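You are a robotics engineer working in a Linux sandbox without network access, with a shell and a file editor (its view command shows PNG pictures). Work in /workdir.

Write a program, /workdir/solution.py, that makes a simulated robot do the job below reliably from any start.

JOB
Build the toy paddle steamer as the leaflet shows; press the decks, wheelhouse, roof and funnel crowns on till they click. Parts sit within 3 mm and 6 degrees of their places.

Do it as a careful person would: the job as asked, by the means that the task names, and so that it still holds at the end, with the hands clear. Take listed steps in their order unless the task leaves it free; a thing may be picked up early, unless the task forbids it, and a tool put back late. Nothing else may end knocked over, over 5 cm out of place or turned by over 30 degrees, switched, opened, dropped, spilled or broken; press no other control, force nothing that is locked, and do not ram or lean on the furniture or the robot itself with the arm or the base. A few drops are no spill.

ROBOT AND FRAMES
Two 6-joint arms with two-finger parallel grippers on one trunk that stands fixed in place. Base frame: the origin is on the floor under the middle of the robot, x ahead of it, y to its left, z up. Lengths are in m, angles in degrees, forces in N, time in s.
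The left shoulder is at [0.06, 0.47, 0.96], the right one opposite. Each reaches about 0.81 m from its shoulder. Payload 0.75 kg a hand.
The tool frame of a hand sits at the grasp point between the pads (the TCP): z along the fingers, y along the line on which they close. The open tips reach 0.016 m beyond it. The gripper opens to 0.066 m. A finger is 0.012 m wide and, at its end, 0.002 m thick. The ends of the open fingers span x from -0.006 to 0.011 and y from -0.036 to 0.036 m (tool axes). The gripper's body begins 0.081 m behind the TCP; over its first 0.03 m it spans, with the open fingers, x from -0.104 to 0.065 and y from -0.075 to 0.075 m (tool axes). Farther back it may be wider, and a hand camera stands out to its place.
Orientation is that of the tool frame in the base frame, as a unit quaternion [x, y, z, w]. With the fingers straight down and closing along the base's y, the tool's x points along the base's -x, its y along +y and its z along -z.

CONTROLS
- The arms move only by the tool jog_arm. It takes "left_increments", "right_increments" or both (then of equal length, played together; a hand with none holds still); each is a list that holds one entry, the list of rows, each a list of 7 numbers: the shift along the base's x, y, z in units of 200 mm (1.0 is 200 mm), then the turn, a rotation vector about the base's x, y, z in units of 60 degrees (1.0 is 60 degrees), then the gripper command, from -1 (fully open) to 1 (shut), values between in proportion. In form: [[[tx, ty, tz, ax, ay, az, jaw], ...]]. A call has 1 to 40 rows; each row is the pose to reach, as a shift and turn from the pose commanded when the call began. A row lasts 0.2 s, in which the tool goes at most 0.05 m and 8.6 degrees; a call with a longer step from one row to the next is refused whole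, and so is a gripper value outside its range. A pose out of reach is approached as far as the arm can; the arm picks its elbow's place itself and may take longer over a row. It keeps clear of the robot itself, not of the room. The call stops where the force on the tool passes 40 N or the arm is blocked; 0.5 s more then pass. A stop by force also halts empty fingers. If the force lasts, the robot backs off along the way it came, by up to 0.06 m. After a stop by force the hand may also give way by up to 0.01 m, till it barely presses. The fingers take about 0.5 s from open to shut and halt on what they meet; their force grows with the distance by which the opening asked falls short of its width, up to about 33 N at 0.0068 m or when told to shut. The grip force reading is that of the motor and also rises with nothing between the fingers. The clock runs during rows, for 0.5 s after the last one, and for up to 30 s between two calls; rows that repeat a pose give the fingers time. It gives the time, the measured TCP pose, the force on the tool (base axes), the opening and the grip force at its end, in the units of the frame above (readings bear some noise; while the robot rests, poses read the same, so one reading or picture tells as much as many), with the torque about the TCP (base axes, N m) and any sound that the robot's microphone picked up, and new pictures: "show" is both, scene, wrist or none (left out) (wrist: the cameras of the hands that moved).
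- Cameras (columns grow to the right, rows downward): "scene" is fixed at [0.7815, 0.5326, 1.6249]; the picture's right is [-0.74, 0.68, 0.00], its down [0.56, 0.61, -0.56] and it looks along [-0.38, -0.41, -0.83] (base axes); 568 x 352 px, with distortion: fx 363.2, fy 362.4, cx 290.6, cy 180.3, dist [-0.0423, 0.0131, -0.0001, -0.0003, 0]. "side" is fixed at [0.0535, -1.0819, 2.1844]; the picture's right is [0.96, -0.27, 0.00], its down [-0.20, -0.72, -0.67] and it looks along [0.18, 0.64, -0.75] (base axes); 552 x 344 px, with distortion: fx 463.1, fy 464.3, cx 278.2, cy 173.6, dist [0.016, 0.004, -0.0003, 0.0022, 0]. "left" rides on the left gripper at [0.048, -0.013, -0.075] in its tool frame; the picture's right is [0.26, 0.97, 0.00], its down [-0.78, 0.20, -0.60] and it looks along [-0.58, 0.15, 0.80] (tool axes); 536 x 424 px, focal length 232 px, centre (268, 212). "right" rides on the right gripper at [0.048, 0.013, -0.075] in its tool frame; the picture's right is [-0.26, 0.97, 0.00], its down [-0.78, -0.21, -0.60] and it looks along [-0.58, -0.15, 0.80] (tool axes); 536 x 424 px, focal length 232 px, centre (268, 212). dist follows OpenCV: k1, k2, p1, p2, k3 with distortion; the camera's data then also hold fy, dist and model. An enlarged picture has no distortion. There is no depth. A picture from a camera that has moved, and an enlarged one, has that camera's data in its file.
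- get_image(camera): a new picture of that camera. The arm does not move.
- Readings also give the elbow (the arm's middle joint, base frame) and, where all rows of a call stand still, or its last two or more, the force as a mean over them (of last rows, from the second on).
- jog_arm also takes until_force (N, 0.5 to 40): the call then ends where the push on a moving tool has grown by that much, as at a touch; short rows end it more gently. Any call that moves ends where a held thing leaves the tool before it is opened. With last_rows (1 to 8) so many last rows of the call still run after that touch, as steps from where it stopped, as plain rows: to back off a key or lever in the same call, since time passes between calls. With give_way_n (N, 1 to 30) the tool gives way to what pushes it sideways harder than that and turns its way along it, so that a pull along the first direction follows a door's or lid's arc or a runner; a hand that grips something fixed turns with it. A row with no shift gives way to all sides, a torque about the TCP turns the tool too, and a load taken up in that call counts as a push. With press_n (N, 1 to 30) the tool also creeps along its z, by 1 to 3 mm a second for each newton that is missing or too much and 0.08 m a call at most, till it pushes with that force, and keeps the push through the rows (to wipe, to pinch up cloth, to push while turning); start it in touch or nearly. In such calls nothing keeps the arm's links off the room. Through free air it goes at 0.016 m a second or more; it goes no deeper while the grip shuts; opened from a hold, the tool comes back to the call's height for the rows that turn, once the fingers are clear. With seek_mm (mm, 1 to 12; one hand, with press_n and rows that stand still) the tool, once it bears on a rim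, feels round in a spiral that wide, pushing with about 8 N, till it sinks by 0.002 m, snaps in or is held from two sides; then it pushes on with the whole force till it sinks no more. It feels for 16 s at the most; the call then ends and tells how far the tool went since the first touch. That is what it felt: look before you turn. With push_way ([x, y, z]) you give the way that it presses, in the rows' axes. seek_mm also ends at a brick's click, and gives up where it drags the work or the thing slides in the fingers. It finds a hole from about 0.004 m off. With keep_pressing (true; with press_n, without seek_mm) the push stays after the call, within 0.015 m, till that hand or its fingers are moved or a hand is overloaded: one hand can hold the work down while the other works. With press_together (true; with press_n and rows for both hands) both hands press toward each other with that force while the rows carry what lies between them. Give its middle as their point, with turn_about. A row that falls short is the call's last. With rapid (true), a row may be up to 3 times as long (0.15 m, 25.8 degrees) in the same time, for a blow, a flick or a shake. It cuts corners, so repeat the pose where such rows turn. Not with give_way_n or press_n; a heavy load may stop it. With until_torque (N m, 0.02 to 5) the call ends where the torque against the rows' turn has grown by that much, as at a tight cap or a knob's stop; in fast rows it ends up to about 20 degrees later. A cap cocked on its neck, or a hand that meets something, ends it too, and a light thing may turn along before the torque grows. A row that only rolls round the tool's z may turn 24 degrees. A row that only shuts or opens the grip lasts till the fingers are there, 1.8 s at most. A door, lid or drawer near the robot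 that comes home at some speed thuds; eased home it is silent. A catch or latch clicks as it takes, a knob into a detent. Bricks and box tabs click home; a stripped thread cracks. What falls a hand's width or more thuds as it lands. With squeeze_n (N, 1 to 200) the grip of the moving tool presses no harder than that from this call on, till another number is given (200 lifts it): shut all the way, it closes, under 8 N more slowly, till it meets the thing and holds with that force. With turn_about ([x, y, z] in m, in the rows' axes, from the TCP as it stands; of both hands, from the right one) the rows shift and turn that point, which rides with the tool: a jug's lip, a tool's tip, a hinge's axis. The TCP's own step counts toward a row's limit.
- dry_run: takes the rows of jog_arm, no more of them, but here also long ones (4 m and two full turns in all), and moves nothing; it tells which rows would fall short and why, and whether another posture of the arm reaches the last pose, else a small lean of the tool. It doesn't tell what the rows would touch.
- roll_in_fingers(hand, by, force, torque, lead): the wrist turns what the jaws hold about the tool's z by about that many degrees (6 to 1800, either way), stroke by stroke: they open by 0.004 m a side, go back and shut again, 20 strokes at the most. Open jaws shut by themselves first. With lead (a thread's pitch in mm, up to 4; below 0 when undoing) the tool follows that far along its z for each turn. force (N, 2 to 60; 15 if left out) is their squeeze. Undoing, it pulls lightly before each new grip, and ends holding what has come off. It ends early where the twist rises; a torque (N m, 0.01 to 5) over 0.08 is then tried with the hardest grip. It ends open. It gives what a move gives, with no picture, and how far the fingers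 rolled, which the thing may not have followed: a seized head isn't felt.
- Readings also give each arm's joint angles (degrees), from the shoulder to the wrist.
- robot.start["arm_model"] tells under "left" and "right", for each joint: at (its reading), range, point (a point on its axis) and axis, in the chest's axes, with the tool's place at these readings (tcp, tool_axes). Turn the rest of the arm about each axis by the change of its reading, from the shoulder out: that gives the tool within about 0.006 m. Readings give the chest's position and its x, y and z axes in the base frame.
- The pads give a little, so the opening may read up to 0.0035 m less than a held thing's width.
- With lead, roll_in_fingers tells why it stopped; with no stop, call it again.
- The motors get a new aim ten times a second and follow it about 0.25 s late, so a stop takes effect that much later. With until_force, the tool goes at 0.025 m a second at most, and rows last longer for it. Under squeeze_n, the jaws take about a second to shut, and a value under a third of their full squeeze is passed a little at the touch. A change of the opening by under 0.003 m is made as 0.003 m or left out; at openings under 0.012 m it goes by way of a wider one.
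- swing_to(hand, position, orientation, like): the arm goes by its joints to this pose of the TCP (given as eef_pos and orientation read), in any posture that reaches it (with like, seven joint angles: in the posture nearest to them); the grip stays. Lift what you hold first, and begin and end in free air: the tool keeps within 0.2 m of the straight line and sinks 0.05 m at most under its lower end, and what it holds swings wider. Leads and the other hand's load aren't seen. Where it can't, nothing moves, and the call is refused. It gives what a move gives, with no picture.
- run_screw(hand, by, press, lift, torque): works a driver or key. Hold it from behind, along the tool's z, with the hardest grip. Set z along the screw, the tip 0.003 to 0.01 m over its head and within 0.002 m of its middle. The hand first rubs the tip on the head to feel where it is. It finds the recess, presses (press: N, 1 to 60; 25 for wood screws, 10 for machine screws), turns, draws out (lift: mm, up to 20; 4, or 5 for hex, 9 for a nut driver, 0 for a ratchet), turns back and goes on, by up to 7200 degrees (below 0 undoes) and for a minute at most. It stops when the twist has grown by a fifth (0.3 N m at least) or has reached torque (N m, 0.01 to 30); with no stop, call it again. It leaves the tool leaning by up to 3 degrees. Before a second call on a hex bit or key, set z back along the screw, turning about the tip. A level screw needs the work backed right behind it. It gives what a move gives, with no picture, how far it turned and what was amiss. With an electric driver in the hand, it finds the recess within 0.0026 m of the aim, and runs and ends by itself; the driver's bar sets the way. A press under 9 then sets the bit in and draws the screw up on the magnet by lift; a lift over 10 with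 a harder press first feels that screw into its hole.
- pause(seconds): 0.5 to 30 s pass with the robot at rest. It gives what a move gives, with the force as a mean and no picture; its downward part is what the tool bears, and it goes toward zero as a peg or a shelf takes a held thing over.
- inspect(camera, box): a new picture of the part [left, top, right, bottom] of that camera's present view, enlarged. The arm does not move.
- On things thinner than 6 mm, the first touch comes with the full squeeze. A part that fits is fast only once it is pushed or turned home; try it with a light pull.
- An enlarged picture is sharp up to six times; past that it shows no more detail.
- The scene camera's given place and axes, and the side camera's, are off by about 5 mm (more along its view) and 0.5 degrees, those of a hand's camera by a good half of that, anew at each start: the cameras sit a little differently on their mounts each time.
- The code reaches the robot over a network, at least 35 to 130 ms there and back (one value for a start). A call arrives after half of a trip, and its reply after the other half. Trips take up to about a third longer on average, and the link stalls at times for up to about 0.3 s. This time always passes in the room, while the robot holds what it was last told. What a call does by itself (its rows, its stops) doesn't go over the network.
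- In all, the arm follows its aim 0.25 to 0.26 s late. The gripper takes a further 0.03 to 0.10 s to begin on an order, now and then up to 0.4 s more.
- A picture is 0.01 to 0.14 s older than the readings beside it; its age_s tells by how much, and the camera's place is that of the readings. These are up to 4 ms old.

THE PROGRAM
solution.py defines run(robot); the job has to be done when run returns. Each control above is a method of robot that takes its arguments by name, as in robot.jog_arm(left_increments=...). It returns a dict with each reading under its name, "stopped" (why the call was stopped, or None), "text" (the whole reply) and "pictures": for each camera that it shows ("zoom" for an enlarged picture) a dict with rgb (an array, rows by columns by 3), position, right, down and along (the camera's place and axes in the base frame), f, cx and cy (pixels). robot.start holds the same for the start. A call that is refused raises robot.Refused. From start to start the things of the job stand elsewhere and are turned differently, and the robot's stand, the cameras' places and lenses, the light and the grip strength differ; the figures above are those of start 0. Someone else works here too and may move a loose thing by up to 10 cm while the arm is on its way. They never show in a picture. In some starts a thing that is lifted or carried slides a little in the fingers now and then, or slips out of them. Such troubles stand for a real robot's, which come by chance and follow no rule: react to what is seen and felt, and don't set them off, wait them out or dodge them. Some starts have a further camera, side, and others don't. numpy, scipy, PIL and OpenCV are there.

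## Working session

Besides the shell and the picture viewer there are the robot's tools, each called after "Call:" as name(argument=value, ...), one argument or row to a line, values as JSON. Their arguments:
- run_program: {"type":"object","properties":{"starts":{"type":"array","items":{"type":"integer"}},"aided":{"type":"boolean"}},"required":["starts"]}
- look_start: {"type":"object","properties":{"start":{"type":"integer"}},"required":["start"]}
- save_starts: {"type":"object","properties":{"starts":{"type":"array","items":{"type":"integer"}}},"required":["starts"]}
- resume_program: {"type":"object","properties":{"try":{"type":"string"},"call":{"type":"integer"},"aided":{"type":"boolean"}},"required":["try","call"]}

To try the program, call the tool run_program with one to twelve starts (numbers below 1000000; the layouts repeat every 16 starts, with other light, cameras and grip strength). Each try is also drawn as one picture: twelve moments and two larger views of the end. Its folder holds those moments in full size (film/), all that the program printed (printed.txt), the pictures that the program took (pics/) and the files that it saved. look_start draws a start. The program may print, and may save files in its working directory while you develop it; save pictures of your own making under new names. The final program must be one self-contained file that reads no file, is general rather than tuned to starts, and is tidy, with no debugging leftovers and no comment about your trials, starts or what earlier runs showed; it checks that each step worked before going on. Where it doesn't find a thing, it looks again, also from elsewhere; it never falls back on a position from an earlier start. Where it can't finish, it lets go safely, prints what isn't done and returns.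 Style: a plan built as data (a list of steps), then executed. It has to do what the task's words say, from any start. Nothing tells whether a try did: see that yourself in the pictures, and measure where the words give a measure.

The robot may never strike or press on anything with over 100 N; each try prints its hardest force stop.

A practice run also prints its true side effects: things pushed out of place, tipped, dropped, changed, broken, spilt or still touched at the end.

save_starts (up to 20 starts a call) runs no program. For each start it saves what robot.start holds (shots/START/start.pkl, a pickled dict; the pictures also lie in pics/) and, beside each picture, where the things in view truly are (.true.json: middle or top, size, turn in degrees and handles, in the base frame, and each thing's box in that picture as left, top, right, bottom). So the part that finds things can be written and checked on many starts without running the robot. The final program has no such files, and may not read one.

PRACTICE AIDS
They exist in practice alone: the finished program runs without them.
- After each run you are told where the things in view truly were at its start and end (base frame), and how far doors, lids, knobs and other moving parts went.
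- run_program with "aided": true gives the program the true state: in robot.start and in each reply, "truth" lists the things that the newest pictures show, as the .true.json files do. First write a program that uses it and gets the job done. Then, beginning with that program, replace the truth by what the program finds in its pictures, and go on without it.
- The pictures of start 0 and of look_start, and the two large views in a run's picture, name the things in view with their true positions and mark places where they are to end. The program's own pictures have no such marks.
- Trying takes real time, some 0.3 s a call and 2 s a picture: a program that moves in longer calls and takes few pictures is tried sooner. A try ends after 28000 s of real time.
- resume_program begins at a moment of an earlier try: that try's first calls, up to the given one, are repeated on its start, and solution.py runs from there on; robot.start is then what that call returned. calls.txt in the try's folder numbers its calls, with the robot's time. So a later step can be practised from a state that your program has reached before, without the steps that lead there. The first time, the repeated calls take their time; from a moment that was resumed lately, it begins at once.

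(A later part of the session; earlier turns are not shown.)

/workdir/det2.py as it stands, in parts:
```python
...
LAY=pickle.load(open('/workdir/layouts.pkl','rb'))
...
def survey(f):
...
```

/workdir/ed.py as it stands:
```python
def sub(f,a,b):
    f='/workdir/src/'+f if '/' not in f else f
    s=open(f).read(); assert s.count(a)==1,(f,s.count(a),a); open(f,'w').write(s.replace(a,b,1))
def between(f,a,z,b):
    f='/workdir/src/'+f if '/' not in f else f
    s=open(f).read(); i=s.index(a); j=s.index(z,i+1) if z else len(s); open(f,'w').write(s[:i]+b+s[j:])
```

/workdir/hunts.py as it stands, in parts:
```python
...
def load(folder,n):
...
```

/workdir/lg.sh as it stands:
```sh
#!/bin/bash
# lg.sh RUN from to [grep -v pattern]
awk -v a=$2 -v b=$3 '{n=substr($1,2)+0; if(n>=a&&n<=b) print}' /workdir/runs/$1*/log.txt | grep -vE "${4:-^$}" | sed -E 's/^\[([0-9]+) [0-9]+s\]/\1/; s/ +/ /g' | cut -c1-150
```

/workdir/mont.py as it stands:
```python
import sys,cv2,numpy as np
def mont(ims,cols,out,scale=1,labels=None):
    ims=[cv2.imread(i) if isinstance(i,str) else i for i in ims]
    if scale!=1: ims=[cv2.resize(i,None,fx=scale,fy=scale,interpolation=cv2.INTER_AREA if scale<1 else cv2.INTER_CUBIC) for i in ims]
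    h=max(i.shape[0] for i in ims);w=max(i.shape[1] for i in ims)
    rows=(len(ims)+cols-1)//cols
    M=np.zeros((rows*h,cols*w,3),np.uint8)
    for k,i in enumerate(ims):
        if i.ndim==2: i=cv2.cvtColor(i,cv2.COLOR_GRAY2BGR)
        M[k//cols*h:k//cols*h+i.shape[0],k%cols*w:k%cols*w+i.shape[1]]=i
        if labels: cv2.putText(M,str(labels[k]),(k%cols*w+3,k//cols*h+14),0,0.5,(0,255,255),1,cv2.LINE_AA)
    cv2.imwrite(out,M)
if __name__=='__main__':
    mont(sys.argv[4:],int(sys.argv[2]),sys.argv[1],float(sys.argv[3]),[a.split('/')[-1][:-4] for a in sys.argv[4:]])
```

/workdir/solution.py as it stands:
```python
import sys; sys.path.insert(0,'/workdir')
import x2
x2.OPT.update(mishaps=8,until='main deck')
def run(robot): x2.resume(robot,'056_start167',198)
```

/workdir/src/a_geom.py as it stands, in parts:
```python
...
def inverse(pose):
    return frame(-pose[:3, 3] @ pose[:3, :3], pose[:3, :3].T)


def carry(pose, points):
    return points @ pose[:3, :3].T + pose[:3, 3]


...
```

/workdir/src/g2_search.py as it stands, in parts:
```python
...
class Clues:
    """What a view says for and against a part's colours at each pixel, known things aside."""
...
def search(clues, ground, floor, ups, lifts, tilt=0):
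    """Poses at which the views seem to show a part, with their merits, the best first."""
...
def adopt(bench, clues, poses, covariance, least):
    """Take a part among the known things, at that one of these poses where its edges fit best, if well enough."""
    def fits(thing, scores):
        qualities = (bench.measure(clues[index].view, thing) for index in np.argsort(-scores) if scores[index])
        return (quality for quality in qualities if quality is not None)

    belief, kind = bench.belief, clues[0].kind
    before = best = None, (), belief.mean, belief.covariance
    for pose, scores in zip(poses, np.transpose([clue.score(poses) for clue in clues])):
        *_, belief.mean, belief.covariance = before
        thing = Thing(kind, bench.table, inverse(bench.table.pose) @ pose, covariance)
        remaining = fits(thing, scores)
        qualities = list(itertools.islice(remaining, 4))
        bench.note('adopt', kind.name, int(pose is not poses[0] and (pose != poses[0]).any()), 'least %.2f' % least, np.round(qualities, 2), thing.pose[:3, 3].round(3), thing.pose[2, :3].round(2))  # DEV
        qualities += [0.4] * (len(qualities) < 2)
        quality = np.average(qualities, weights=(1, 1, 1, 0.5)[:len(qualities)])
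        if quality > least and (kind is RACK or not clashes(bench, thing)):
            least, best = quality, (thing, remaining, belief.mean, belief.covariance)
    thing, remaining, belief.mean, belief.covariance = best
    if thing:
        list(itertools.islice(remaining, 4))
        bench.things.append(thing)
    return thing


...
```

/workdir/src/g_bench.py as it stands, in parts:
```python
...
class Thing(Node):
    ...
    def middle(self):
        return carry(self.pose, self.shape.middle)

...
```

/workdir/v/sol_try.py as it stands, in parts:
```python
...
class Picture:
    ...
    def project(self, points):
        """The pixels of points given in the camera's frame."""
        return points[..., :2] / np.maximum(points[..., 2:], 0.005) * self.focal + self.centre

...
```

```bash
cd /workdir && cat > t1.py <<'EOF'
from hunts import *
b,views,kind=load('056_start167',212); N=[]; b.note=lambda *a:N.append(a)
clues=[Clues(v,kind,b.things) for v in views]
for ups,lifts,tilt in (((kind.up,),(0,),.05),(kind.rests,LEDGES,12)):
    print([(round(m,2),p[:3,3].round(3).tolist()) for m,p in search(clues,b.ground,b.floor,ups,lifts,tilt)][:8])
ims=[]
for v in views:
    im=(v.rgb[...,::-1].clip(0,1)*255).astype(np.uint8).copy()
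    c=v.project(carry(inverse(v.camera),np.array([.257,-.102,.739])))
    cv2.circle(im,tuple(c.astype(int).tolist()),30,(255,0,255),2); ims.append(cv2.resize(im,(536,424)))
mont(ims,3,'v/a.png')
EOF
python t1.py
```

```text
[(np.float64(0.89), [0.361, 0.012, 0.732]), (np.float64(0.66), [0.256, -0.095, 0.732]), (np.float64(0.59), [0.353, 0.005, 0.732]), (np.float64(0.55), [0.373, 0.021, 0.732]), (np.float64(0.52), [0.256, -0.111, 0.732]), (np.float64(0.41), [0.594, 0.257, 0.732]), (np.float64(0.39), [0.59, 0.243, 0.732]), (np.float64(0.27), [0.621, -0.324, 0.732])]
[(np.float64(0.92), [0.358, 0.011, 0.754]), (np.float64(0.9), [0.358, 0.011, 0.739]), (np.float64(0.9), [0.358, 0.012, 0.738]), (np.float64(0.89), [0.353, 0.011, 0.763]), (np.float64(0.87), [0.353, 0.01, 0.751]), (np.float64(0.84), [0.359, 0.016, 0.749]), (np.float64(0.8), [0.342, 0.015, 0.776]), (np.float64(0.75), [0.355, 0.008, 0.778])]
```

View /workdir/v/a.png

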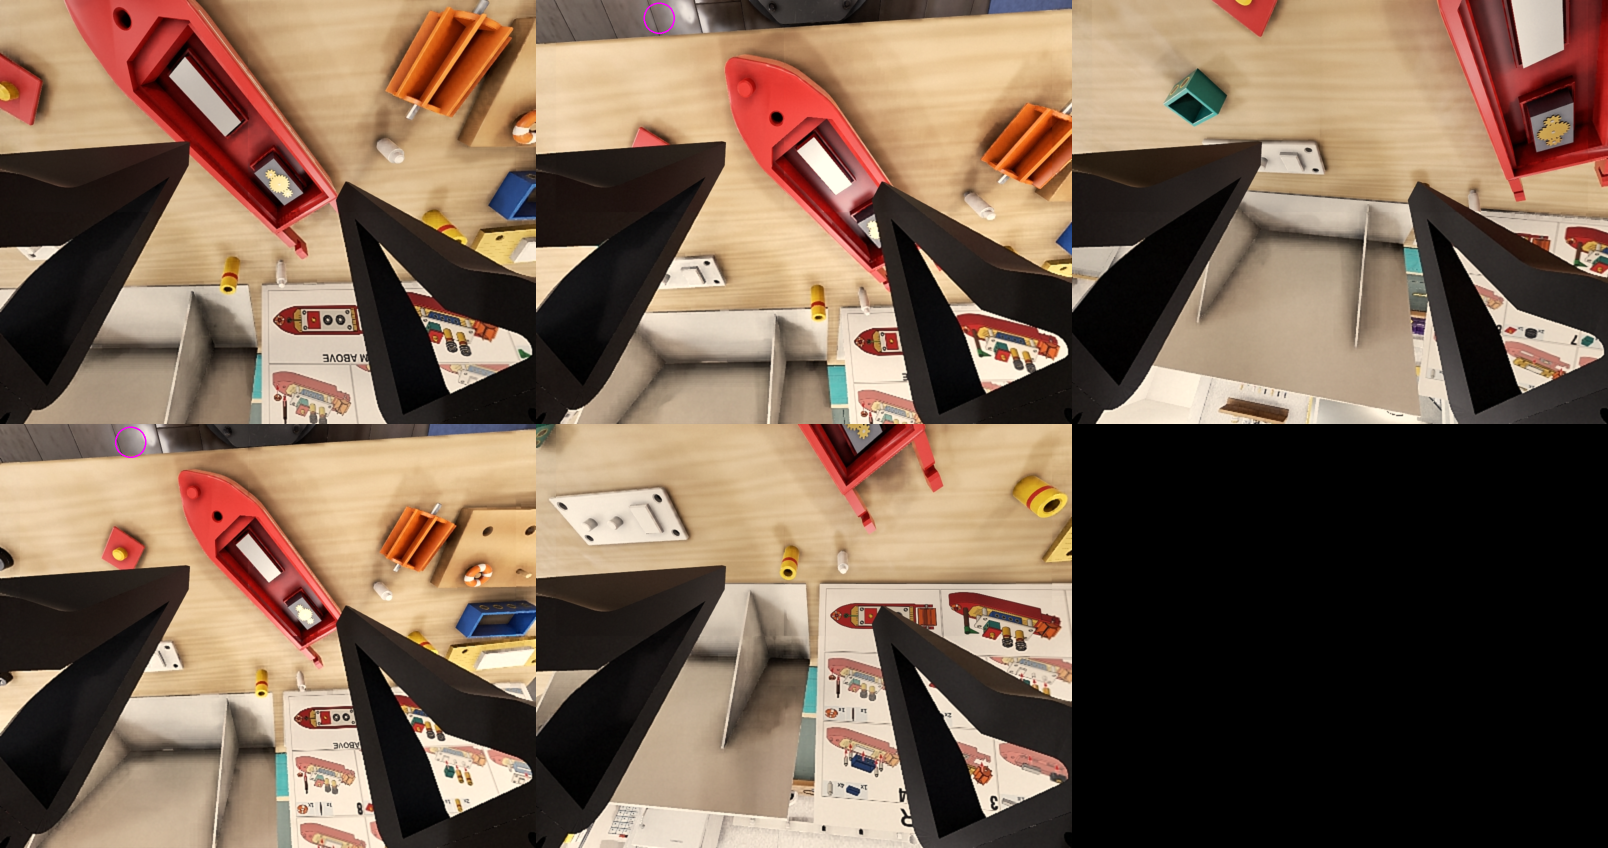

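```bash
cd /workdir && python - <<'EOF'
from ed import *
sub('g2_search.py',"""        qualities += [0.4] * (len(qualities) < 2)
""","""        qualities += [0, 0.45, 0.55][len(qualities):]
""")
EOF
L=$(grep "held thing left" runs/05[0-6]*/log.txt runs/04[4-9]*/log.txt | sed -E 's#runs/([^/]*)/log.txt:\[([0-9]+) .*#\1:\2#'); time python hunts.py $L 2>&1 | cut -c1-260
```

```text
052_start138:368 saloon 4 views 1s (array([0.551, 0.116, 0.753]), array([ 0., -0.,  1.])) [('0.70', array([0.99, 1.  , 0.98]))] []
054_start108:479 upper deck 5 views 2s (array([ 0.52 , -0.199,  0.756]), array([0., 0., 1.])) [('0.70', array([0.82, 0.82, 0.63])), ('0.77', array([0.72, 0.72, 0.55]))] []
054_start108:609 wheelhouse 5 views 0s (array([ 0.451, -0.329,  0.758]), array([ 0., -0.,  1.])) [('0.70', array([0.82, 0.86, 0.97]))] []
054_start101:442 upper deck 5 views 2s (array([ 0.46 , -0.418,  0.758]), array([0., 0., 1.])) [('0.70', array([0.69, 0.75, 0.71])), ('0.72', array([0.82, 0.87, 0.83])), ('0.70', array([0.96, 0.94, 0.96]))] ['funnel']
056_start164:787 roof 5 views 1s (array([ 0.408, -0.212,  0.751]), array([0., 0., 1.])) [('0.70', array([0.97, 0.84, 0.87]))] []
054_start103:498 funnel 5 views 2s (array([0.429, 0.185, 0.748]), array([0.38, 0.92, 0.02])) [('0.70', array([0.95, 0.97, 0.96]))] []
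044_start17:719 crown 5 views 1s (array([ 0.33 , -0.258,  0.758]), array([ 0.61, -0.79,  0.  ])) [('0.70', array([0.72, 0.72, 0.84])), ('0.79', array([0.94, 0.84, 0.79]))] []
045_start19:531 upper deck 5 views 1s (array([ 0.497, -0.42 ,  0.755]), array([-0.,  0.,  1.])) [('0.70', array([0.68, 0.61, 0.66])), ('0.70', array([0.77, 0.81, 0.78]))] []
045_start19:692 crown 5 views 0s (array([ 0.431, -0.305,  0.752]), array([ 0., -0.,  1.])) [('0.70', array([0.78, 0.81, 0.78]))] []
045_start22:262 main deck 5 views 1s (array([0.576, 0.286, 0.746]), array([-0., -0.,  1.])) [('0.70', array([0.83, 0.89, 0.85])), ('0.85', array([0.68, 0.71, 0.73]))] []
049_start100:210 main deck 5 views 1s (array([0.535, 0.24 , 0.743]), array([-0., -0.,  1.])) [('0.70', array([0.52, 0.66, 0.72])), ('0.70', array([0.62, 0.81, 0.76]))] []
056_start167:212 ballast 5 views 7s (array([0.359, 0.011, 0.745]), array([-0.  , -0.02,  1.  ])) [('0.95', array([0.75, 0.62, 0.43])), ('0.95', array([0.94, 0.83, 0.7 ])), ('0.95', array([0.72, 0.63, 0.4 ]))] []
049_start141:149 hull 5 views 2s (array([0.433, 0.036, 0.76 ]), array([-0.,  0.,  1.])) [('0.84', array([0.81, 0.87, 0.83])), ('0.84', array([0.8 , 0.83, 0.87])), ('0.84', array([0.86, 0.84, 0.81]))] []
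056_start168:103 ballast 5 views 1s (array([0.338, 0.04 , 0.735]), array([-0., -0.,  1.])) [('0.70', array([0.95, 0.92, 0.93]))] []
049_start141:407 pillar 5 views 1s (array([0.396, 0.453, 0.743]), array([ 0.62, -0.79,  0.03])) [('0.70', array([0.91, 0.92, 0.91])), ('0.91', array([0.89, 0.93, 0.93]))] []
049_start141:440 pillar 5 views 3s (array([0.377, 0.278, 0.775]), array([0., 0., 1.])) [('0.95', array([0.66, 0.76, 0.57])), ('0.95', array([0.75, 0.64, 0.34])), ('0.95', array([0.75, 0.37, 0.68]))] []
044_start16:700 roof 5 views 7s missing [] []
real	0m19.504s
user	0m33.992s
sys	0m1.092s
```

View /workdir/v/a.png

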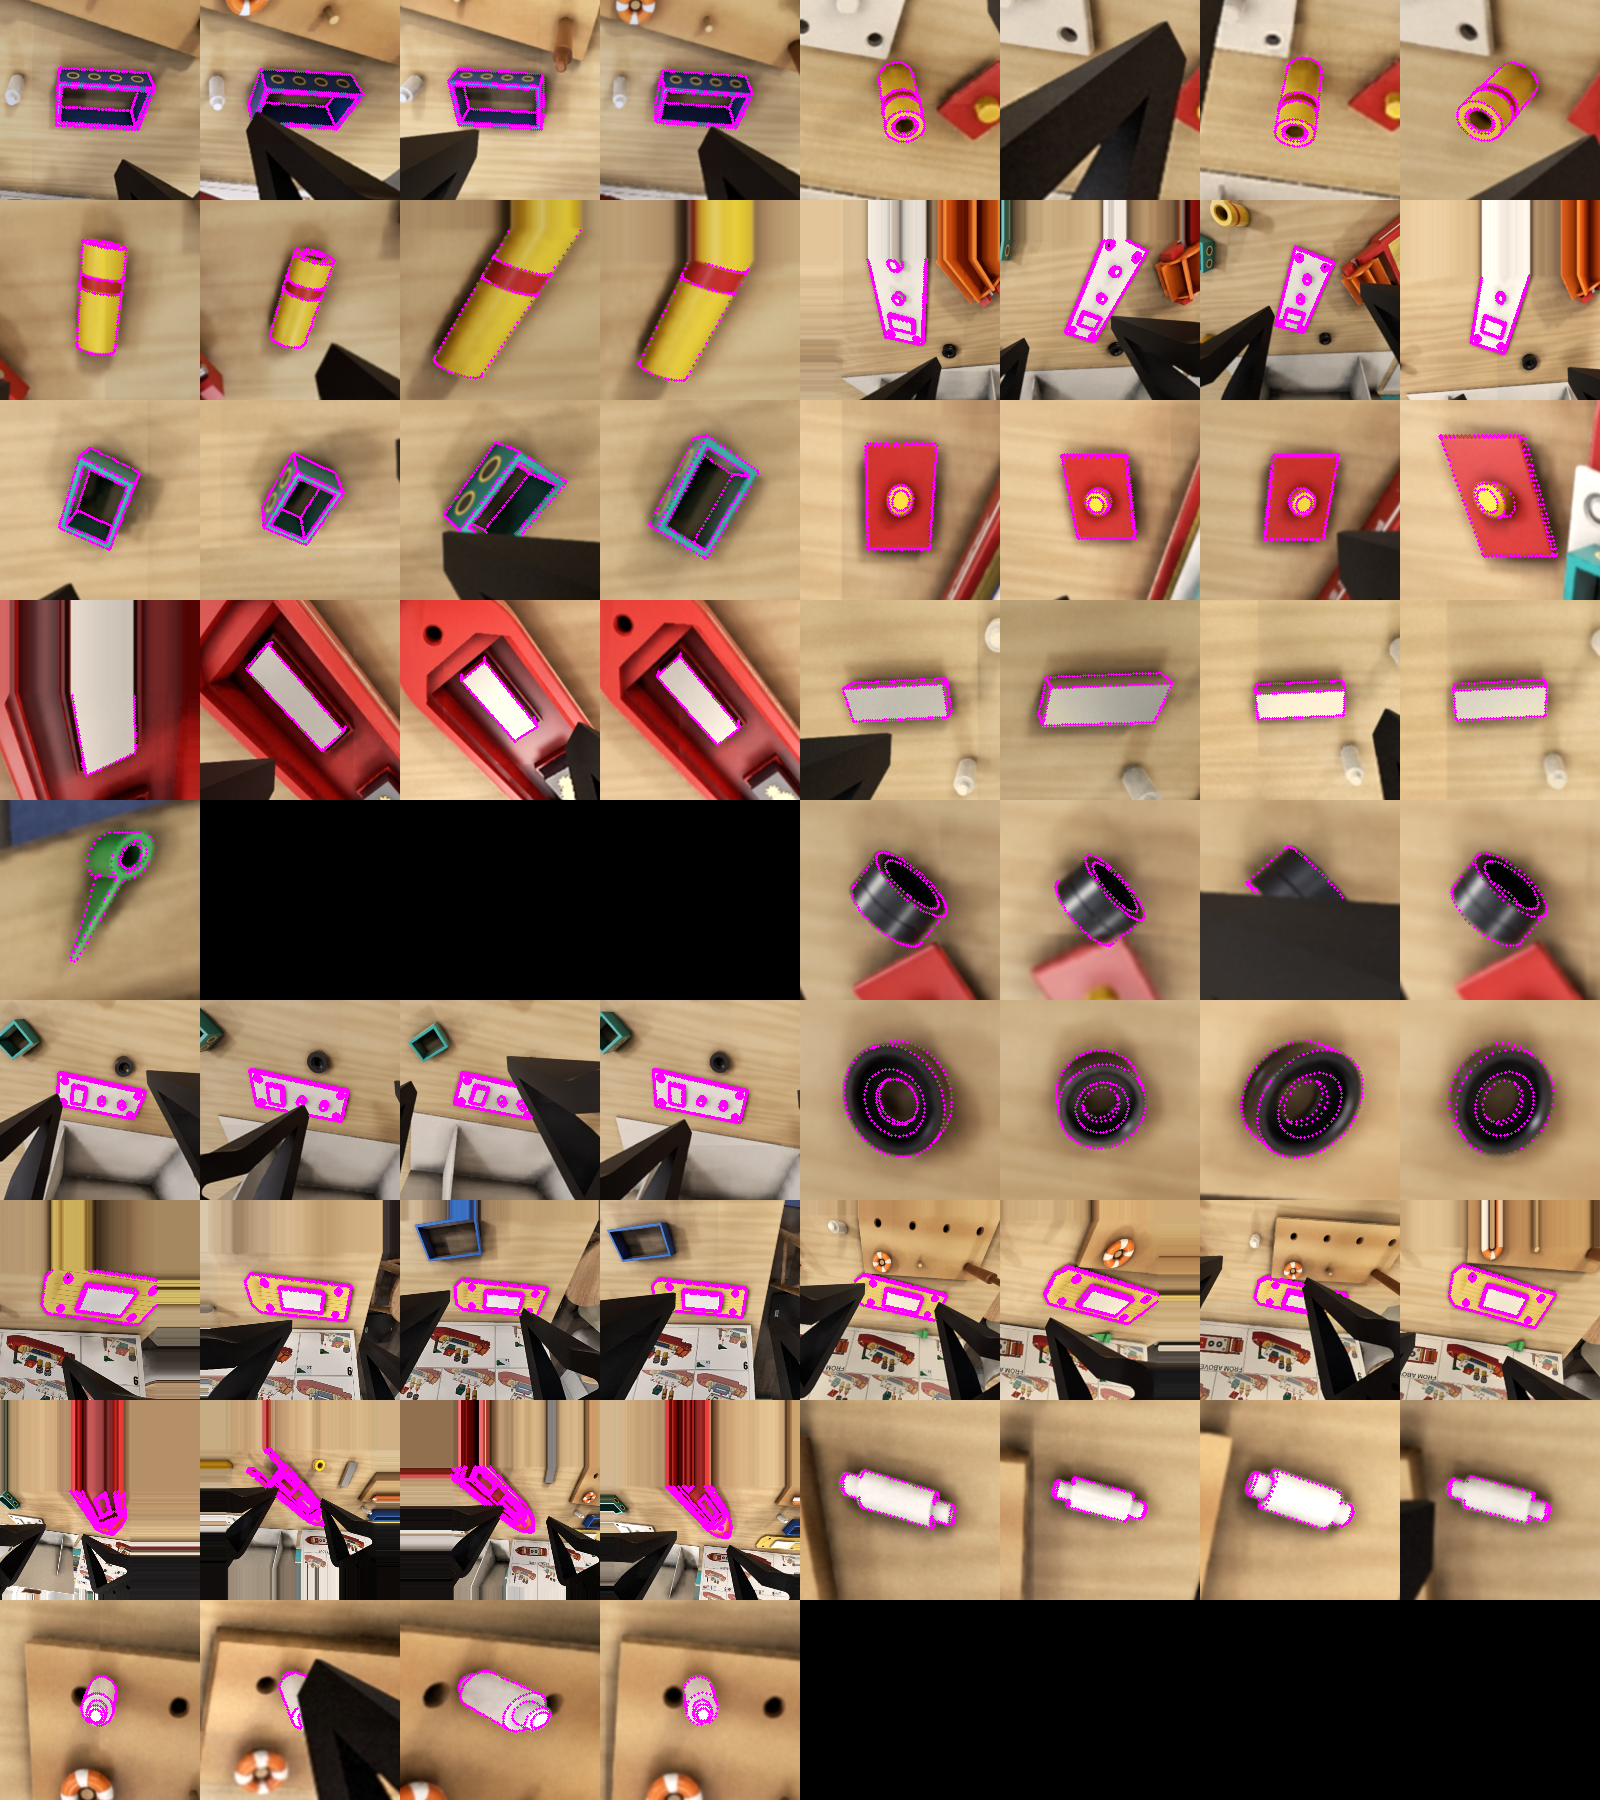

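```bash
cd /workdir && cat det2.py | head -40; time python det2.py 054 055 056 2>&1 | cut -c1-200 | tail -30
```

```text
"""Replay surveys; print adoptions; save layouts to v/lay*.pkl and overlays of the stands."""
from reg import *
import types
from mont import mont
LAY=pickle.load(open('/workdir/layouts.pkl','rb'))
class B(Logged):
    def note(s,*a): s.notes.append(a)
    def hunt(s,*a): pass
    def panorama(s,*a):
        v=(next(s.given,None) or s.views[-1]) if s.given else super().panorama(*a); s.views.append(v); return v
def survey(f):
    if f[:3] in ('016','017'):
        st,log=pickle.load(open(f'/workdir/runs/{f}/log.pkl','rb')); b=B(types.SimpleNamespace(start=st))
        def gen():
            for i,l in list(enumerate(log))[::4]:
                arm=b.arms[l['hand']=='right']; arm.read(l['read']); b.wood.setdefault(arm,wood_colour(l)); v=View(sharpened(l,[(m['box'],m) for m in log[i+1:i+3]]),b.wood[arm],arm); b.measure_fingers(v); yield v
        b.given=gen()
    else: b=B(Play(f)); b.given=None
    b.views=[]; b.notes=[]; b.take_stock(); return b
def one(f):
    b=survey(f); s=int(f.split('start')[1]); A=[(a[1],a[2],float(a[3][6:]),float(np.mean(a[4][:3])) if len(a[4]) else 0) for a in b.notes if a[0]=='adopt']
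    bad=[t['name'] for t in LAY[s%16] if min(length((x.middle-t['centre'])[:2]) for x in b.things)>.028]
    print(f,'missing',[k.name for k in b.missing],bad or '',(b.ground.stands[:2,3]/MM).round(),' '.join('%s%s %.2f/%.2f'%(k,'~'*(y>0),q,l) for k,y,l,q in A if q<l+.1 and (not y or q>l-.05)),flush=True)
    if f[:3] in ('016','017'): pickle.dump(([(t.kind.name,t.local) for t in b.things],b.ground),open(f'v/lay{s}.pkl','wb'))
    ims=[]
    for k in (3,6):
        v=b.views[k]; im=(v.rgb[...,::-1].clip(0,1)*255).astype(np.uint8).copy()
        for P in ([(0,430,0),(0,0,0),(156,0,270),(156,430,270),(0,430,0)],[(0,0,0),(0,-430,0),(170,-430,0),(22,-430,270),(22,0,270),(170,0,0),(0,0,0)]):
            P=np.concatenate([np.linspace(p,q,30) for p,q in zip(P,P[1:])])*MM; c=carry(inverse(v.camera),carry(b.ground.stands,P)+Z*b.floor)
            for p in v.project(c[c[:,2]>.01]): cv2.circle(im,tuple(p.astype(int).tolist()),4,(255,0,255),-1)
        ims.append(cv2.resize(im,None,fx=.22,fy=.22,interpolation=cv2.INTER_AREA))
    return ims
if __name__=='__main__':
    import multiprocessing as mp
    F=sorted((os.path.basename(p) for a in sys.argv[1:] for p in glob.glob(f'runs/{a}*')),key=lambda f:int(f.split('start')[1]))
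    mont(sum(mp.Pool(2).map(one,F),[]),6,'v/a.png')
054_start101 missing []  [ 628. -142.] hull~ 0.85/0.85 hull~ 0.85/0.85 hull~ 0.85/0.86 paddle wheel~ 0.87/0.87 life ring 0.66/0.58
054_start106 missing []  [ 682. -175.] hull~ 0.84/0.82 hull~ 0.83/0.83 hull~ 0.83/0.83 paddle wheel~ 0.84/0.85 upper deck 0.66/0.58 ballast~ 0.94/0.90
054_start103 missing []  [606.  35.] hull~ 0.82/0.81 hull~ 0.81/0.83 hull~ 0.82/0.83 ballast~ 0.86/0.86 ballast~ 0.88/0.86
054_start108 missing []  [655.  23.] hull~ 0.74/0.75 hull~ 0.74/0.75 hull~ 0.74/0.75 main deck 0.65/0.58 paddle wheel 0.63/0.58 paddle wheel~ 0.75/0.67 mast 0.64/0.58 life ring 0.62/0.58
055_start109 missing []  [600. -75.] hull~ 0.83/0.80 hull~ 0.80/0.81 hull~ 0.81/0.81 main deck~ 0.68/0.71 paddle wheel 0.40/0.58 life ring 0.65/0.58 ballast~ 0.85/0.84
055_start112 missing []  [663.  92.] hull~ 0.75/0.74 hull~ 0.83/0.77 paddle wheel~ 0.82/0.82 life ring 0.19/0.58
055_start110 missing []  [645. -44.] hull~ 0.84/0.84 hull~ 0.81/0.84 hull~ 0.83/0.84 ballast~ 0.86/0.86
055_start114 missing [] ['boat hull', 'clockwork motor', 'deck pillar', 'deck pillar', 'deck pillar', 'boat funnel', 'boat funnel', 'boat saloon', 'boat mast', 'boat flag', 'life ring', 'main deck', '
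054_start116 missing []  [ 670. -154.] hull~ 0.78/0.80 hull~ 0.80/0.80 hull~ 0.84/0.80 paddle wheel~ 0.86/0.86 paddle wheel~ 0.84/0.87 flag 0.62/0.58 flag~ 0.59/0.62
056_start161 missing []  [ 591. -150.] hull~ 0.82/0.81 hull~ 0.80/0.82 hull~ 0.83/0.82 mast 0.66/0.58 ballast~ 0.77/0.77 flag~ 0.81/0.77
055_start118 missing []  [616. -46.] hull~ 0.82/0.83 hull~ 0.80/0.83 hull~ 0.81/0.83 paddle wheel~ 0.87/0.88 ballast~ 0.86/0.85
056_start163 missing []  [ 629. -148.] hull~ 0.79/0.75 hull~ 0.80/0.77 paddle wheel~ 0.81/0.81 paddle wheel~ 0.85/0.81 upper deck 0.65/0.58 upper deck~ 0.73/0.65 wheelhouse~ 0.86/0.86 ballast~ 0.78/0.
056_start168 missing []  [625. -58.] hull~ 0.82/0.82 hull~ 0.80/0.82 hull~ 0.86/0.82 ballast~ 0.84/0.82
056_start164 missing []  [ 672. -145.] hull~ 0.71/0.72 hull~ 0.72/0.72 hull~ 0.79/0.74 main deck 0.66/0.58 main deck~ 0.75/0.67 paddle wheel~ 0.82/0.79 life ring~ 0.75/0.72 wheelhouse~ 0.91/0.88 balla
056_start167 missing []  [607.  36.] hull~ 0.82/0.84 hull~ 0.83/0.84 hull~ 0.82/0.84 paddle wheel~ 0.83/0.83 paddle wheel~ 0.79/0.84 ballast~ 0.89/0.90 crown 0.64/0.58 flag~ 0.90/0.91
real	2m45.700s
user	4m47.942s
sys	0m16.414s
```

```bash
cd /workdir && cat > t1.py <<'EOF'
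from det2 import *
b=survey('055_start114')
print([(t.kind.name,t.middle[:2].round(3).tolist()) for t in b.things][:8])
print([(t['name'],np.round(t['centre'][:2],3).tolist()) for t in LAY[2]][:8])
EOF
python t1.py; ls runs/055_start114 | head -20; cat sol.sh; cat sm.sh
```

```text
[('hull', [0.55, -0.128]), ('main deck', [0.542, 0.155]), ('paddle wheel', [0.426, -0.193]), ('upper deck', [0.608, -0.377]), ('roof', [0.43, -0.534]), ('funnel', [0.392, -0.368]), ('funnel', [0.418, -0.256]), ('mast', [0.363, 0.228])]
[('boat hull', [0.529, -0.032]), ('ballast bar', [0.375, 0.019]), ('clockwork motor', [0.37, 0.13]), ('paddle wheel', [0.406, -0.094]), ('deck pillar', [0.283, 0.054]), ('deck pillar', [0.507, 0.136]), ('deck pillar', [0.246, 0.324]), ('deck pillar', [0.386, 0.042])]
calls.txt
film
film.png
log.txt
o
pics
printed.txt
rec.pkl
s
solution.py
#!/bin/bash
# [M=mishaps] [U=step] sol.sh -> whole run ; sol.sh FOLDER N -> resume from snapshot
printf "import sys; sys.path.insert(0,'/workdir')\nimport x2\nx2.OPT.update(mishaps=${M:-5},until='$U')\n" > /workdir/solution.py
if [ -z "$1" ]; then echo "run=x2.run" >> /workdir/solution.py
else echo "def run(robot): x2.resume(robot,'$1',$2)" >> /workdir/solution.py; fi
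#!/bin/bash
# sm.sh RUN : summary of a run's logs
for d in /workdir/runs/$1*; do echo "== $(basename $d) legs $(grep -c LEG $d/log.txt) mouths $(grep -c mouth $d/log.txt) net $(( $(grep -o snap $d/log.txt | wc -l) - $(grep -o pop $d/log.txt | wc -l) )) $(tail -1 $d/log.txt | cut -c1-90)"; grep -E "MISHAP|stock \['|hunt|GONE|CHECK" $d/log.txt | cut -c1-130 | head -${2:-12}; done
```

```bash
cd /workdir && M=8 ./sol.sh
```

```text
(no output)
```

Call:
run_program(
  starts=[132,121,122,127,133],
)

```text
start 132: the program ran to its end; ended at 979 s after 892 calls; force stops 0; side effects: none; picture: runs/059_start132/film.png
truly, at the start (base frame, m): boat hull middle [0.482, 0.016, 0.755], turned -100.0 degrees; ballast bar middle [0.332, 0.173, 0.738], turned -124.0 degrees; clockwork motor middle [0.335, 0.368, 0.741], turned -32.0 degrees; paddle wheel middle [0.34, 0.015, 0.755], turned -98.0 degrees; deck pillar middle [0.309, 0.286, 0.751], turned 171.0 degrees; deck pillar middle [0.423, 0.161, 0.751], turned -148.0 degrees; deck pillar middle [0.342, 0.114, 0.751], turned 26.0 degrees; deck pillar middle [0.37, 0.07, 0.751], turned -110.0 degrees; boat funnel middle [0.503, -0.165, 0.753], turned 164.0 degrees; boat funnel middle [0.449, -0.174, 0.753], turned 77.0 degrees; boat saloon middle [0.394, 0.422, 0.744], turned 172.0 degrees; boat mast middle [0.471, 0.345, 0.782], turned -94.0 degrees; boat flag middle [0.62, 0.285, 0.738], turned 93.0 degrees; life ring middle [0.463, 0.215, 0.76], turned -94.0 degrees; main deck middle [0.556, 0.26, 0.74], turned -99.0 degrees; funnel crown middle [0.269, -0.325, 0.738], turned -143.0 degrees
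truly, at the end (base frame, m): boat hull middle [0.356, -0.007, 0.755], turned -148.0 degrees; ballast bar middle [0.329, -0.023, 0.742], turned 32.0 degrees; clockwork motor middle [0.404, 0.023, 0.745], turned 32.0 degrees; paddle wheel middle [0.461, 0.059, 0.759], turned 32.0 degrees; deck pillar middle [0.305, -0.016, 0.78], turned -18.0 degrees; deck pillar middle [0.405, 0.046, 0.78], turned 127.0 degrees; deck pillar middle [0.425, 0.014, 0.78], turned 1.0 degrees; deck pillar middle [0.325, -0.048, 0.78], turned -168.0 degrees; boat funnel middle [0.367, 0.0, 0.822], turned -170.0 degrees; boat funnel middle [0.396, 0.018, 0.822], turned 42.0 degrees; boat saloon middle [0.365, -0.001, 0.78], turned -148.0 degrees; boat mast middle [0.278, -0.055, 0.8], turned -56.0 degrees; boat flag middle [0.289, -0.048, 0.838], turned -149.0 degrees; life ring middle [0.256, -0.068, 0.771], turned -129.0 degrees; main deck middle [0.361, -0.004, 0.768], turned -148.0 degrees; funnel crown middle [0.367, 0.0, 0.844], turned 98.0 degrees

start 121: the program ran to its end; ended at 891 s after 761 calls; force stops 0; side effects: none; picture: runs/059_start121/film.png
truly, at the start (base frame, m): boat hull middle [0.526, 0.036, 0.771], turned -85.0 degrees; ballast bar middle [0.32, 0.118, 0.754], turned -167.0 degrees; clockwork motor middle [0.425, 0.035, 0.757], turned -54.0 degrees; paddle wheel middle [0.429, -0.058, 0.771], turned -87.0 degrees; deck pillar middle [0.37, 0.358, 0.767], turned -51.0 degrees; deck pillar middle [0.277, 0.079, 0.767], turned 103.0 degrees; deck pillar middle [0.261, 0.11, 0.767], turned -58.0 degrees; deck pillar middle [0.275, 0.393, 0.767], turned 82.0 degrees; boat funnel middle [0.63, -0.341, 0.769], turned 44.0 degrees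; boat funnel middle [0.343, -0.057, 0.769], turned -31.0 degrees; boat saloon middle [0.389, 0.301, 0.76], turned -76.0 degrees; boat mast middle [0.302, 0.354, 0.798], turned -73.0 degrees; boat flag middle [0.412, 0.324, 0.752], turned -52.0 degrees; life ring middle [0.339, 0.229, 0.776], turned -73.0 degrees; main deck middle [0.462, 0.335, 0.756], turned 115.0 degrees; funnel crown middle [0.42, -0.243, 0.754], turned 66.0 degrees
truly, at the end (base frame, m): boat hull middle [0.388, 0.032, 0.771], turned 40.0 degrees; ballast bar middle [0.413, 0.053, 0.758], turned 40.0 degrees; clockwork motor middle [0.345, -0.004, 0.761], turned -140.0 degrees; paddle wheel middle [0.293, -0.047, 0.775], turned -140.0 degrees; deck pillar middle [0.347, -0.027, 0.796], turned 69.0 degrees; deck pillar middle [0.323, 0.002, 0.796], turned -54.0 degrees; deck pillar middle [0.413, 0.078, 0.796], turned 17.0 degrees; deck pillar middle [0.438, 0.049, 0.796], turned 178.0 degrees; boat funnel middle [0.378, 0.023, 0.838], turned 35.0 degrees; boat funnel middle [0.352, 0.001, 0.838], turned -125.0 degrees; boat saloon middle [0.38, 0.026, 0.796], turned 40.0 degrees; boat mast middle [0.458, 0.091, 0.816], turned 141.0 degrees; boat flag middle [0.449, 0.083, 0.854], turned 41.0 degrees; life ring middle [0.478, 0.108, 0.787], turned 104.0 degrees; main deck middle [0.384, 0.029, 0.784], turned 40.0 degrees; funnel crown middle [0.378, 0.023, 0.86], turned 2.0 degrees

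start 122: the program ran to its end; ended at 1015 s after 890 calls; force stops 0; side effects: none; picture: runs/059_start122/film.png
truly, at the start (base frame, m): boat hull middle [0.587, -0.136, 0.764], turned -79.0 degrees; ballast bar middle [0.475, -0.046, 0.747], turned -166.0 degrees; clockwork motor middle [0.407, -0.111, 0.75], turned 47.0 degrees; paddle wheel middle [0.455, -0.178, 0.764], turned -93.0 degrees; deck pillar middle [0.427, 0.259, 0.76], turned 56.0 degrees; deck pillar middle [0.438, 0.014, 0.76], turned -2.0 degrees; deck pillar middle [0.531, 0.044, 0.76], turned -171.0 degrees; deck pillar middle [0.421, -0.036, 0.76], turned 102.0 degrees; boat funnel middle [0.533, -0.36, 0.762], turned -170.0 degrees; boat funnel middle [0.459, -0.345, 0.762], turned -142.0 degrees; boat saloon middle [0.541, 0.105, 0.753], turned -96.0 degrees; boat mast middle [0.483, 0.177, 0.791], turned -105.0 degrees; boat flag middle [0.444, 0.17, 0.767], turned -141.0 degrees; life ring middle [0.45, 0.051, 0.769], turned -105.0 degrees; main deck middle [0.638, 0.144, 0.749], turned -93.0 degrees; funnel crown middle [0.439, -0.43, 0.747], turned 11.0 degrees
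truly, at the end (base frame, m): boat hull middle [0.465, -0.166, 0.764], turned 150.0 degrees; ballast bar middle [0.438, -0.15, 0.751], turned -30.0 degrees; clockwork motor middle [0.514, -0.194, 0.754], turned -30.0 degrees; paddle wheel middle [0.573, -0.229, 0.768], turned -30.0 degrees; deck pillar middle [0.432, -0.125, 0.789], turned 89.0 degrees; deck pillar middle [0.535, -0.184, 0.789], turned -82.0 degrees; deck pillar middle [0.414, -0.158, 0.789], turned 112.0 degrees; boat funnel middle [0.477, -0.173, 0.831], turned 177.0 degrees; boat funnel middle [0.506, -0.19, 0.831], turned 106.0 degrees; boat saloon middle [0.474, -0.171, 0.789], turned 150.0 degrees; boat mast middle [0.386, -0.12, 0.809], turned 175.0 degrees; boat flag middle [0.397, -0.127, 0.847], turned 150.0 degrees; life ring middle [0.363, -0.107, 0.78], turned 179.0 degrees; main deck middle [0.47, -0.168, 0.777], turned 150.0 degrees; funnel crown middle [0.477, -0.173, 0.853], turned -121.0 degrees; funnel crown middle [0.506, -0.19, 0.853], turned 27.0 degrees

start 127: the program ran to its end; ended at 866 s after 798 calls; force stops 0; side effects: none; picture: runs/059_start127/film.png
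truly, at the start (base frame, m): boat hull middle [0.509, -0.033, 0.757], turned -88.0 degrees; ballast bar middle [0.39, 0.019, 0.74], turned -171.0 degrees; clockwork motor middle [0.33, 0.081, 0.743], turned 86.0 degrees; paddle wheel middle [0.378, -0.056, 0.757], turned -78.0 degrees; deck pillar middle [0.311, 0.212, 0.753], turned 122.0 degrees; deck pillar middle [0.295, 0.159, 0.753], turned 32.0 degrees; deck pillar middle [0.417, 0.117, 0.753], turned -79.0 degrees; deck pillar middle [0.446, -0.011, 0.753], turned -42.0 degrees; boat funnel middle [0.589, -0.117, 0.755], turned -22.0 degrees; boat funnel middle [0.446, -0.267, 0.755], turned -176.0 degrees; boat saloon middle [0.472, 0.314, 0.746], turned -103.0 degrees; boat mast middle [0.401, 0.3, 0.784], turned -88.0 degrees; boat flag middle [0.481, 0.204, 0.742], turned 174.0 degrees; life ring middle [0.407, 0.17, 0.762], turned -88.0 degrees; main deck middle [0.551, 0.235, 0.742], turned 92.0 degrees; funnel crown middle [0.424, -0.311, 0.74], turned -60.0 degrees
truly, at the end (base frame, m): boat hull middle [0.387, -0.073, 0.757], turned 150.0 degrees; ballast bar middle [0.36, -0.057, 0.744], turned 150.0 degrees; clockwork motor middle [0.435, -0.101, 0.748], turned -30.0 degrees; paddle wheel middle [0.495, -0.134, 0.761], turned -30.0 degrees; deck pillar middle [0.335, -0.065, 0.782], turned -118.0 degrees; deck pillar middle [0.354, -0.032, 0.782], turned -86.0 degrees; deck pillar middle [0.437, -0.124, 0.782], turned -131.0 degrees; boat funnel middle [0.398, -0.08, 0.825], turned -59.0 degrees; boat funnel middle [0.428, -0.096, 0.825], turned -48.0 degrees; boat saloon middle [0.396, -0.078, 0.782], turned -30.0 degrees; boat mast middle [0.307, -0.027, 0.802], turned -3.0 degrees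; boat flag middle [0.319, -0.034, 0.84], turned 151.0 degrees; life ring middle [0.285, -0.014, 0.773], turned -48.0 degrees; main deck middle [0.391, -0.075, 0.77], turned 150.0 degrees; funnel crown middle [0.428, -0.096, 0.846], turned 156.0 degrees; funnel crown middle [0.398, -0.08, 0.846], turned -92.0 degrees

start 133: the program ran to its end; ended at 886 s after 801 calls; force stops 0; side effects: none; picture: runs/059_start133/film.png
truly, at the start (base frame, m): boat hull middle [0.507, -0.119, 0.755], turned -104.0 degrees; ballast bar middle [0.559, -0.207, 0.738], turned 66.0 degrees; clockwork motor middle [0.445, -0.292, 0.741], turned 110.0 degrees; paddle wheel middle [0.387, -0.139, 0.754], turned -77.0 degrees; deck pillar middle [0.521, 0.121, 0.751], turned -75.0 degrees; deck pillar middle [0.43, 0.033, 0.751], turned 108.0 degrees; deck pillar middle [0.458, -0.081, 0.751], turned 75.0 degrees; deck pillar middle [0.354, 0.143, 0.751], turned -180.0 degrees; boat funnel middle [0.376, -0.329, 0.753], turned 169.0 degrees; boat funnel middle [0.424, -0.434, 0.753], turned 131.0 degrees; boat saloon middle [0.35, 0.051, 0.744], turned -101.0 degrees; boat mast middle [0.475, 0.25, 0.782], turned -101.0 degrees; boat flag middle [0.568, 0.108, 0.74], turned -33.0 degrees; life ring middle [0.45, 0.123, 0.76], turned -101.0 degrees; main deck middle [0.615, 0.176, 0.739], turned 92.0 degrees; funnel crown middle [0.284, -0.219, 0.737], turned 25.0 degrees
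truly, at the end (base frame, m): boat hull middle [0.398, -0.131, 0.755], turned 141.0 degrees; ballast bar middle [0.374, -0.111, 0.742], turned -39.0 degrees; clockwork motor middle [0.442, -0.166, 0.745], turned 141.0 degrees; paddle wheel middle [0.496, -0.208, 0.758], turned -39.0 degrees; deck pillar middle [0.372, -0.085, 0.78], turned -97.0 degrees; deck pillar middle [0.464, -0.159, 0.78], turned 16.0 degrees; deck pillar middle [0.44, -0.189, 0.78], turned 13.0 degrees; deck pillar middle [0.348, -0.115, 0.78], turned -107.0 degrees; boat funnel middle [0.435, -0.16, 0.822], turned 60.0 degrees; boat funnel middle [0.408, -0.139, 0.822], turned -122.0 degrees; boat saloon middle [0.405, -0.137, 0.78], turned 141.0 degrees; boat mast middle [0.327, -0.073, 0.8], turned 137.0 degrees; boat flag middle [0.337, -0.081, 0.838], turned 141.0 degrees; life ring middle [0.306, -0.057, 0.771], turned -104.0 degrees; main deck middle [0.402, -0.134, 0.767], turned 141.0 degrees; funnel crown middle [0.435, -0.16, 0.844], turned -168.0 degrees
```

```bash
cd /workdir && ./sm.sh 059
```

```text
== 059_start121 legs 22 mouths 22 net 6 [760 886s] PLACED flag flag [0.4 0.1 0.9] [-0.6  0.4  0.2]
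== 059_start122 legs 26 mouths 27 net 6 [889 1012s] PLACED flag flag [ 0.2 -0.1  1.3] [ 0.4  0.1 -0.3]
[93 116s] MISHAP the paddle wheel is not where it was
[114 129s] hunt []
== 059_start127 legs 22 mouths 23 net 6 [797 862s] PLACED flag flag [0.4 0.1 1.5] [-0.   0.3  0.8]
== 059_start132 legs 25 mouths 26 net 6 [891 973s] PLACED flag flag [-0.5 -0.2  0.6] [-0.6  0.3 -0.5]
[775 852s] MISHAP the hand cannot get to its place
[797 868s] hunt []
[800 886s] MISHAP the flag is not where it was
[821 899s] hunt []
== 059_start133 legs 23 mouths 24 net 6 [800 881s] PLACED flag flag [-0.4 -0.2  0.7] [0.1 0.4 0.2]
```

```bash
cd /workdir && ./lg.sh 059_start132 755 860 | cut -c1-190 | head -70; ./lg.sh 059_start122 85 120 | cut -c1-190 | head -20
```

```text
755 approach 17 0.7 [-0.4 1.5 -0.3] 
756 approach 17 0 [-0.1 2.2 -2.8] 
757 approach 17 0 [ 0.1 0.6 -2. ] 
758 look hull 0.98 d0.3/0.1; life ring 0.82 d0.0/0.1
759 approach 14 2 [-0.2 0.4 3.1] 
760 approach 14 0.7 [-0.1 0. 0.8] 
760 mouth [ 0. -0.1 14.3]
762 look hull 0.91 d0.5/0.0; life ring 0.80 d0.1/0.2
762 down 10.2 [ 0.2 -0.8 9.2] F [-1.3, 2.9, 1.2] 
764 look hull 0.91 d0.3/0.0; life ring 0.79 d0.1/0.1
764 down 6.1 [0.6 0.4 6.1] F [-0.3, -2.1, 0.7] 
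766 look hull 0.78 d0.2/0.0; life ring 0.77 d0.0/0.0
766 down 2.0 [-0. -0.3 3. ] F [-1.2, 2.0, 1.5] 
769 look hull 0.96 d0.4/0.4; life ring 0.79 d0.3/2.0
769 PLACED life ring life ring [-0.2 0.1 -0.1] [-1.6 1.2 0.4]
769 LEG flag -> table left cost 64.2 tilt 35/1 skew 0 pinch [-0. 0. 9.] spare [ 6. 16.] [0.62 0.29] [0.34 0.13] real 1111 cpu 130 rss 747
771 look flag 0.98 d0.8/0.3
772 approach 17 2 [-0.4 0.1 2.2] 
773 look flag 0.89 d0.6/0.5
774 approach 11 2 [-0. -0.7 2.6] 
775 approach 0 2 [ 3.8 -1.8 11.2] TOUCH
775 MISHAP the hand cannot get to its place
797 hunt []
797 LEG flag -> table left cost 66.6 tilt 36/1 skew 0 pinch [-0. 0. 9.] spare [ 6. 16.] [0.62 0.29] [0.35 0.14] real 1150 cpu 142 rss 747
800 look flag 0.40 d1.6/0.1
800 MISHAP the flag is not where it was
821 adopt flag 0 least 0.70 [0.6 0.68 0.72 0.67] [0.625 0.293 0.729] [0.15 0.05 0.99]
821 adopt flag 1 least 0.70 [0.81 0.66 0.79 0.89] [0.622 0.295 0.735] [ 0.28 -0.02 0.96]
821 adopt flag 1 least 0.77 [0.5 0.55 0.44 0.66] [0.621 0.296 0.74 ] [ 0.08 -0.13 0.99]
821 hunt []
821 LEG flag -> table left cost 28.7 tilt 18/30 skew 0 pinch [ 0. -0. 10.] spare [16. 16.] [0.62 0.29] [0.56 0.33] real 1180 cpu 147 rss 747
823 JUMP flag 0.98>0.93
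823 look flag 0.98 d1.7/3.2
824 approach 17 2 [-0.3 0.1 1.9] 
825 look flag 0.98 d0.2/0.1
826 approach 11 2 [0.5 0.4 2.6] 
827 approach 0 2 [ 1.1 -0.2 2.8] 
828 approach 0 0.7 [-0.5 0.1 -0.3] 
829 look flag 0.96 d0.1/0.1
830 grip 11.799999999999999 12.8
832 look flag 0.91 d0.2/1.2
832 inhand [-0.2 0.1 -0.2 -0.1 -0.8 -1. ]
834 approach 11 2 [1. 0.6 3.7] 
835 look flag 0.79 d0.0/0.4
836 approach 5 2 [0.1 0.4 2.2] 
837 look flag 0.79 d0.0/0.2
838 approach 2 2 [-0.1 -0. 1.2] 
838 mouth [-0.2 -0. 2.8]
839 down 0.0 [1.1 1. 0.7] F [-2.7, 0.7, 2.1] 
842 look flag 0.98 d1.6/1.9
842 PLACED table flag [0.4 1.2 0. ] [ 0. -0. -1.9]
842 LEG flag -> flag left cost 9.5 tilt 15/15 skew 0 pinch [-17. -0. 10.] spare [16. 16.] [0.55 0.3 ] [ 0.3 -0.05] real 1202 cpu 148 rss 747
844 look flag 0.98 d2.1/0.1
845 approach 15 2 [-0.1 1.2 1.7] 
846 look flag 0.99 d0.3/0.0
847 approach 9 2 [0.4 0.5 2.9] 
848 approach 0 2 [ 1.1 -0.8 2.6] 
849 approach 0 0.7 [-1.5 0.3 -0.2] 
850 approach 0 0 [-1. 0.6 -1.8] 
851 approach 0 0 [-1. 0.9 -2. ] 
852 approach 0 0 [ 0.9 -0.1 0.8] 
853 look flag 0.99 d0.3/0.0
854 grip 1.1 2.4
856 look flag 1.00 d0.3/1.0
856 inhand [ 0.2 0.2 0.8 -0.9 0.4 -0.2]
858 look hull 0.74 d1.1/0.1; mast 0.65 d0.2/0.2; flag 0.83 d0.3/0.6
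859 approach 29 2 [ 1.1 -0.2 3.7] 
860 look hull 0.91 d0.4/0.1; mast 0.92 d0.3/0.0; flag 0.82 d0.2/0.6
85 approach 5 2 [-0. -0.2 2. ] 
86 look motor 0.99 d0.0/0.0
87 approach 2 2 [-1.2 -0. 1.6] 
87 mouth [-1.2 -0. 3.1]
88 down 0.0 [ 0.7 -0.3 1.2] F [-2.2, 0.6, 4.7] 
91 look motor 0.97 d1.6/0.2
91 PLACED table motor [ 0.7 -0.2 0. ] [0. 0. 0.1]
91 LEG paddle wheel -> table right cost 7.6 tilt 3/3 skew 0 pinch [ 9. -4. 0.] spare [16. 16.] [ 0.46 -0.18] [ 0.42 -0.67] real 248 cpu 71 rss 723
93 look paddle wheel 0.03 d0.3/0.0
93 MISHAP the paddle wheel is not where it was
114 adopt paddle wheel 0 least 0.70 [0.82 0.82 0.89 0.95] [ 0.498 -0.224 0.76 ] [0.92 0.38 0. ]
114 adopt paddle wheel 1 least 0.86 [0.82 0.95 0.89 0.76] [ 0.498 -0.224 0.76 ] [ 0.92 0.38 -0. ]
114 adopt paddle wheel 1 least 0.87 [0.32 0.43 0.28 0.4 ] [ 0.512 -0.221 0.761] [0.92 0.38 0. ]
114 hunt []
114 LEG paddle wheel -> table right cost 7.6 tilt 3/2 skew 0 pinch [9. 4. 0.] spare [16. 16.] [ 0.5 -0.22] [ 0.42 -0.69] real 265 cpu 74 rss 723
116 look paddle wheel 0.95 d1.4/0.1
117 approach 21 2 [ 1.2 -0.6 2.2] 
118 look paddle wheel 0.97 d0.2/0.1
119 approach 15 2 [ 0.5 -0.6 1.9] 
120 approach 0 2 [ 1. -0.4 1.9] 
```

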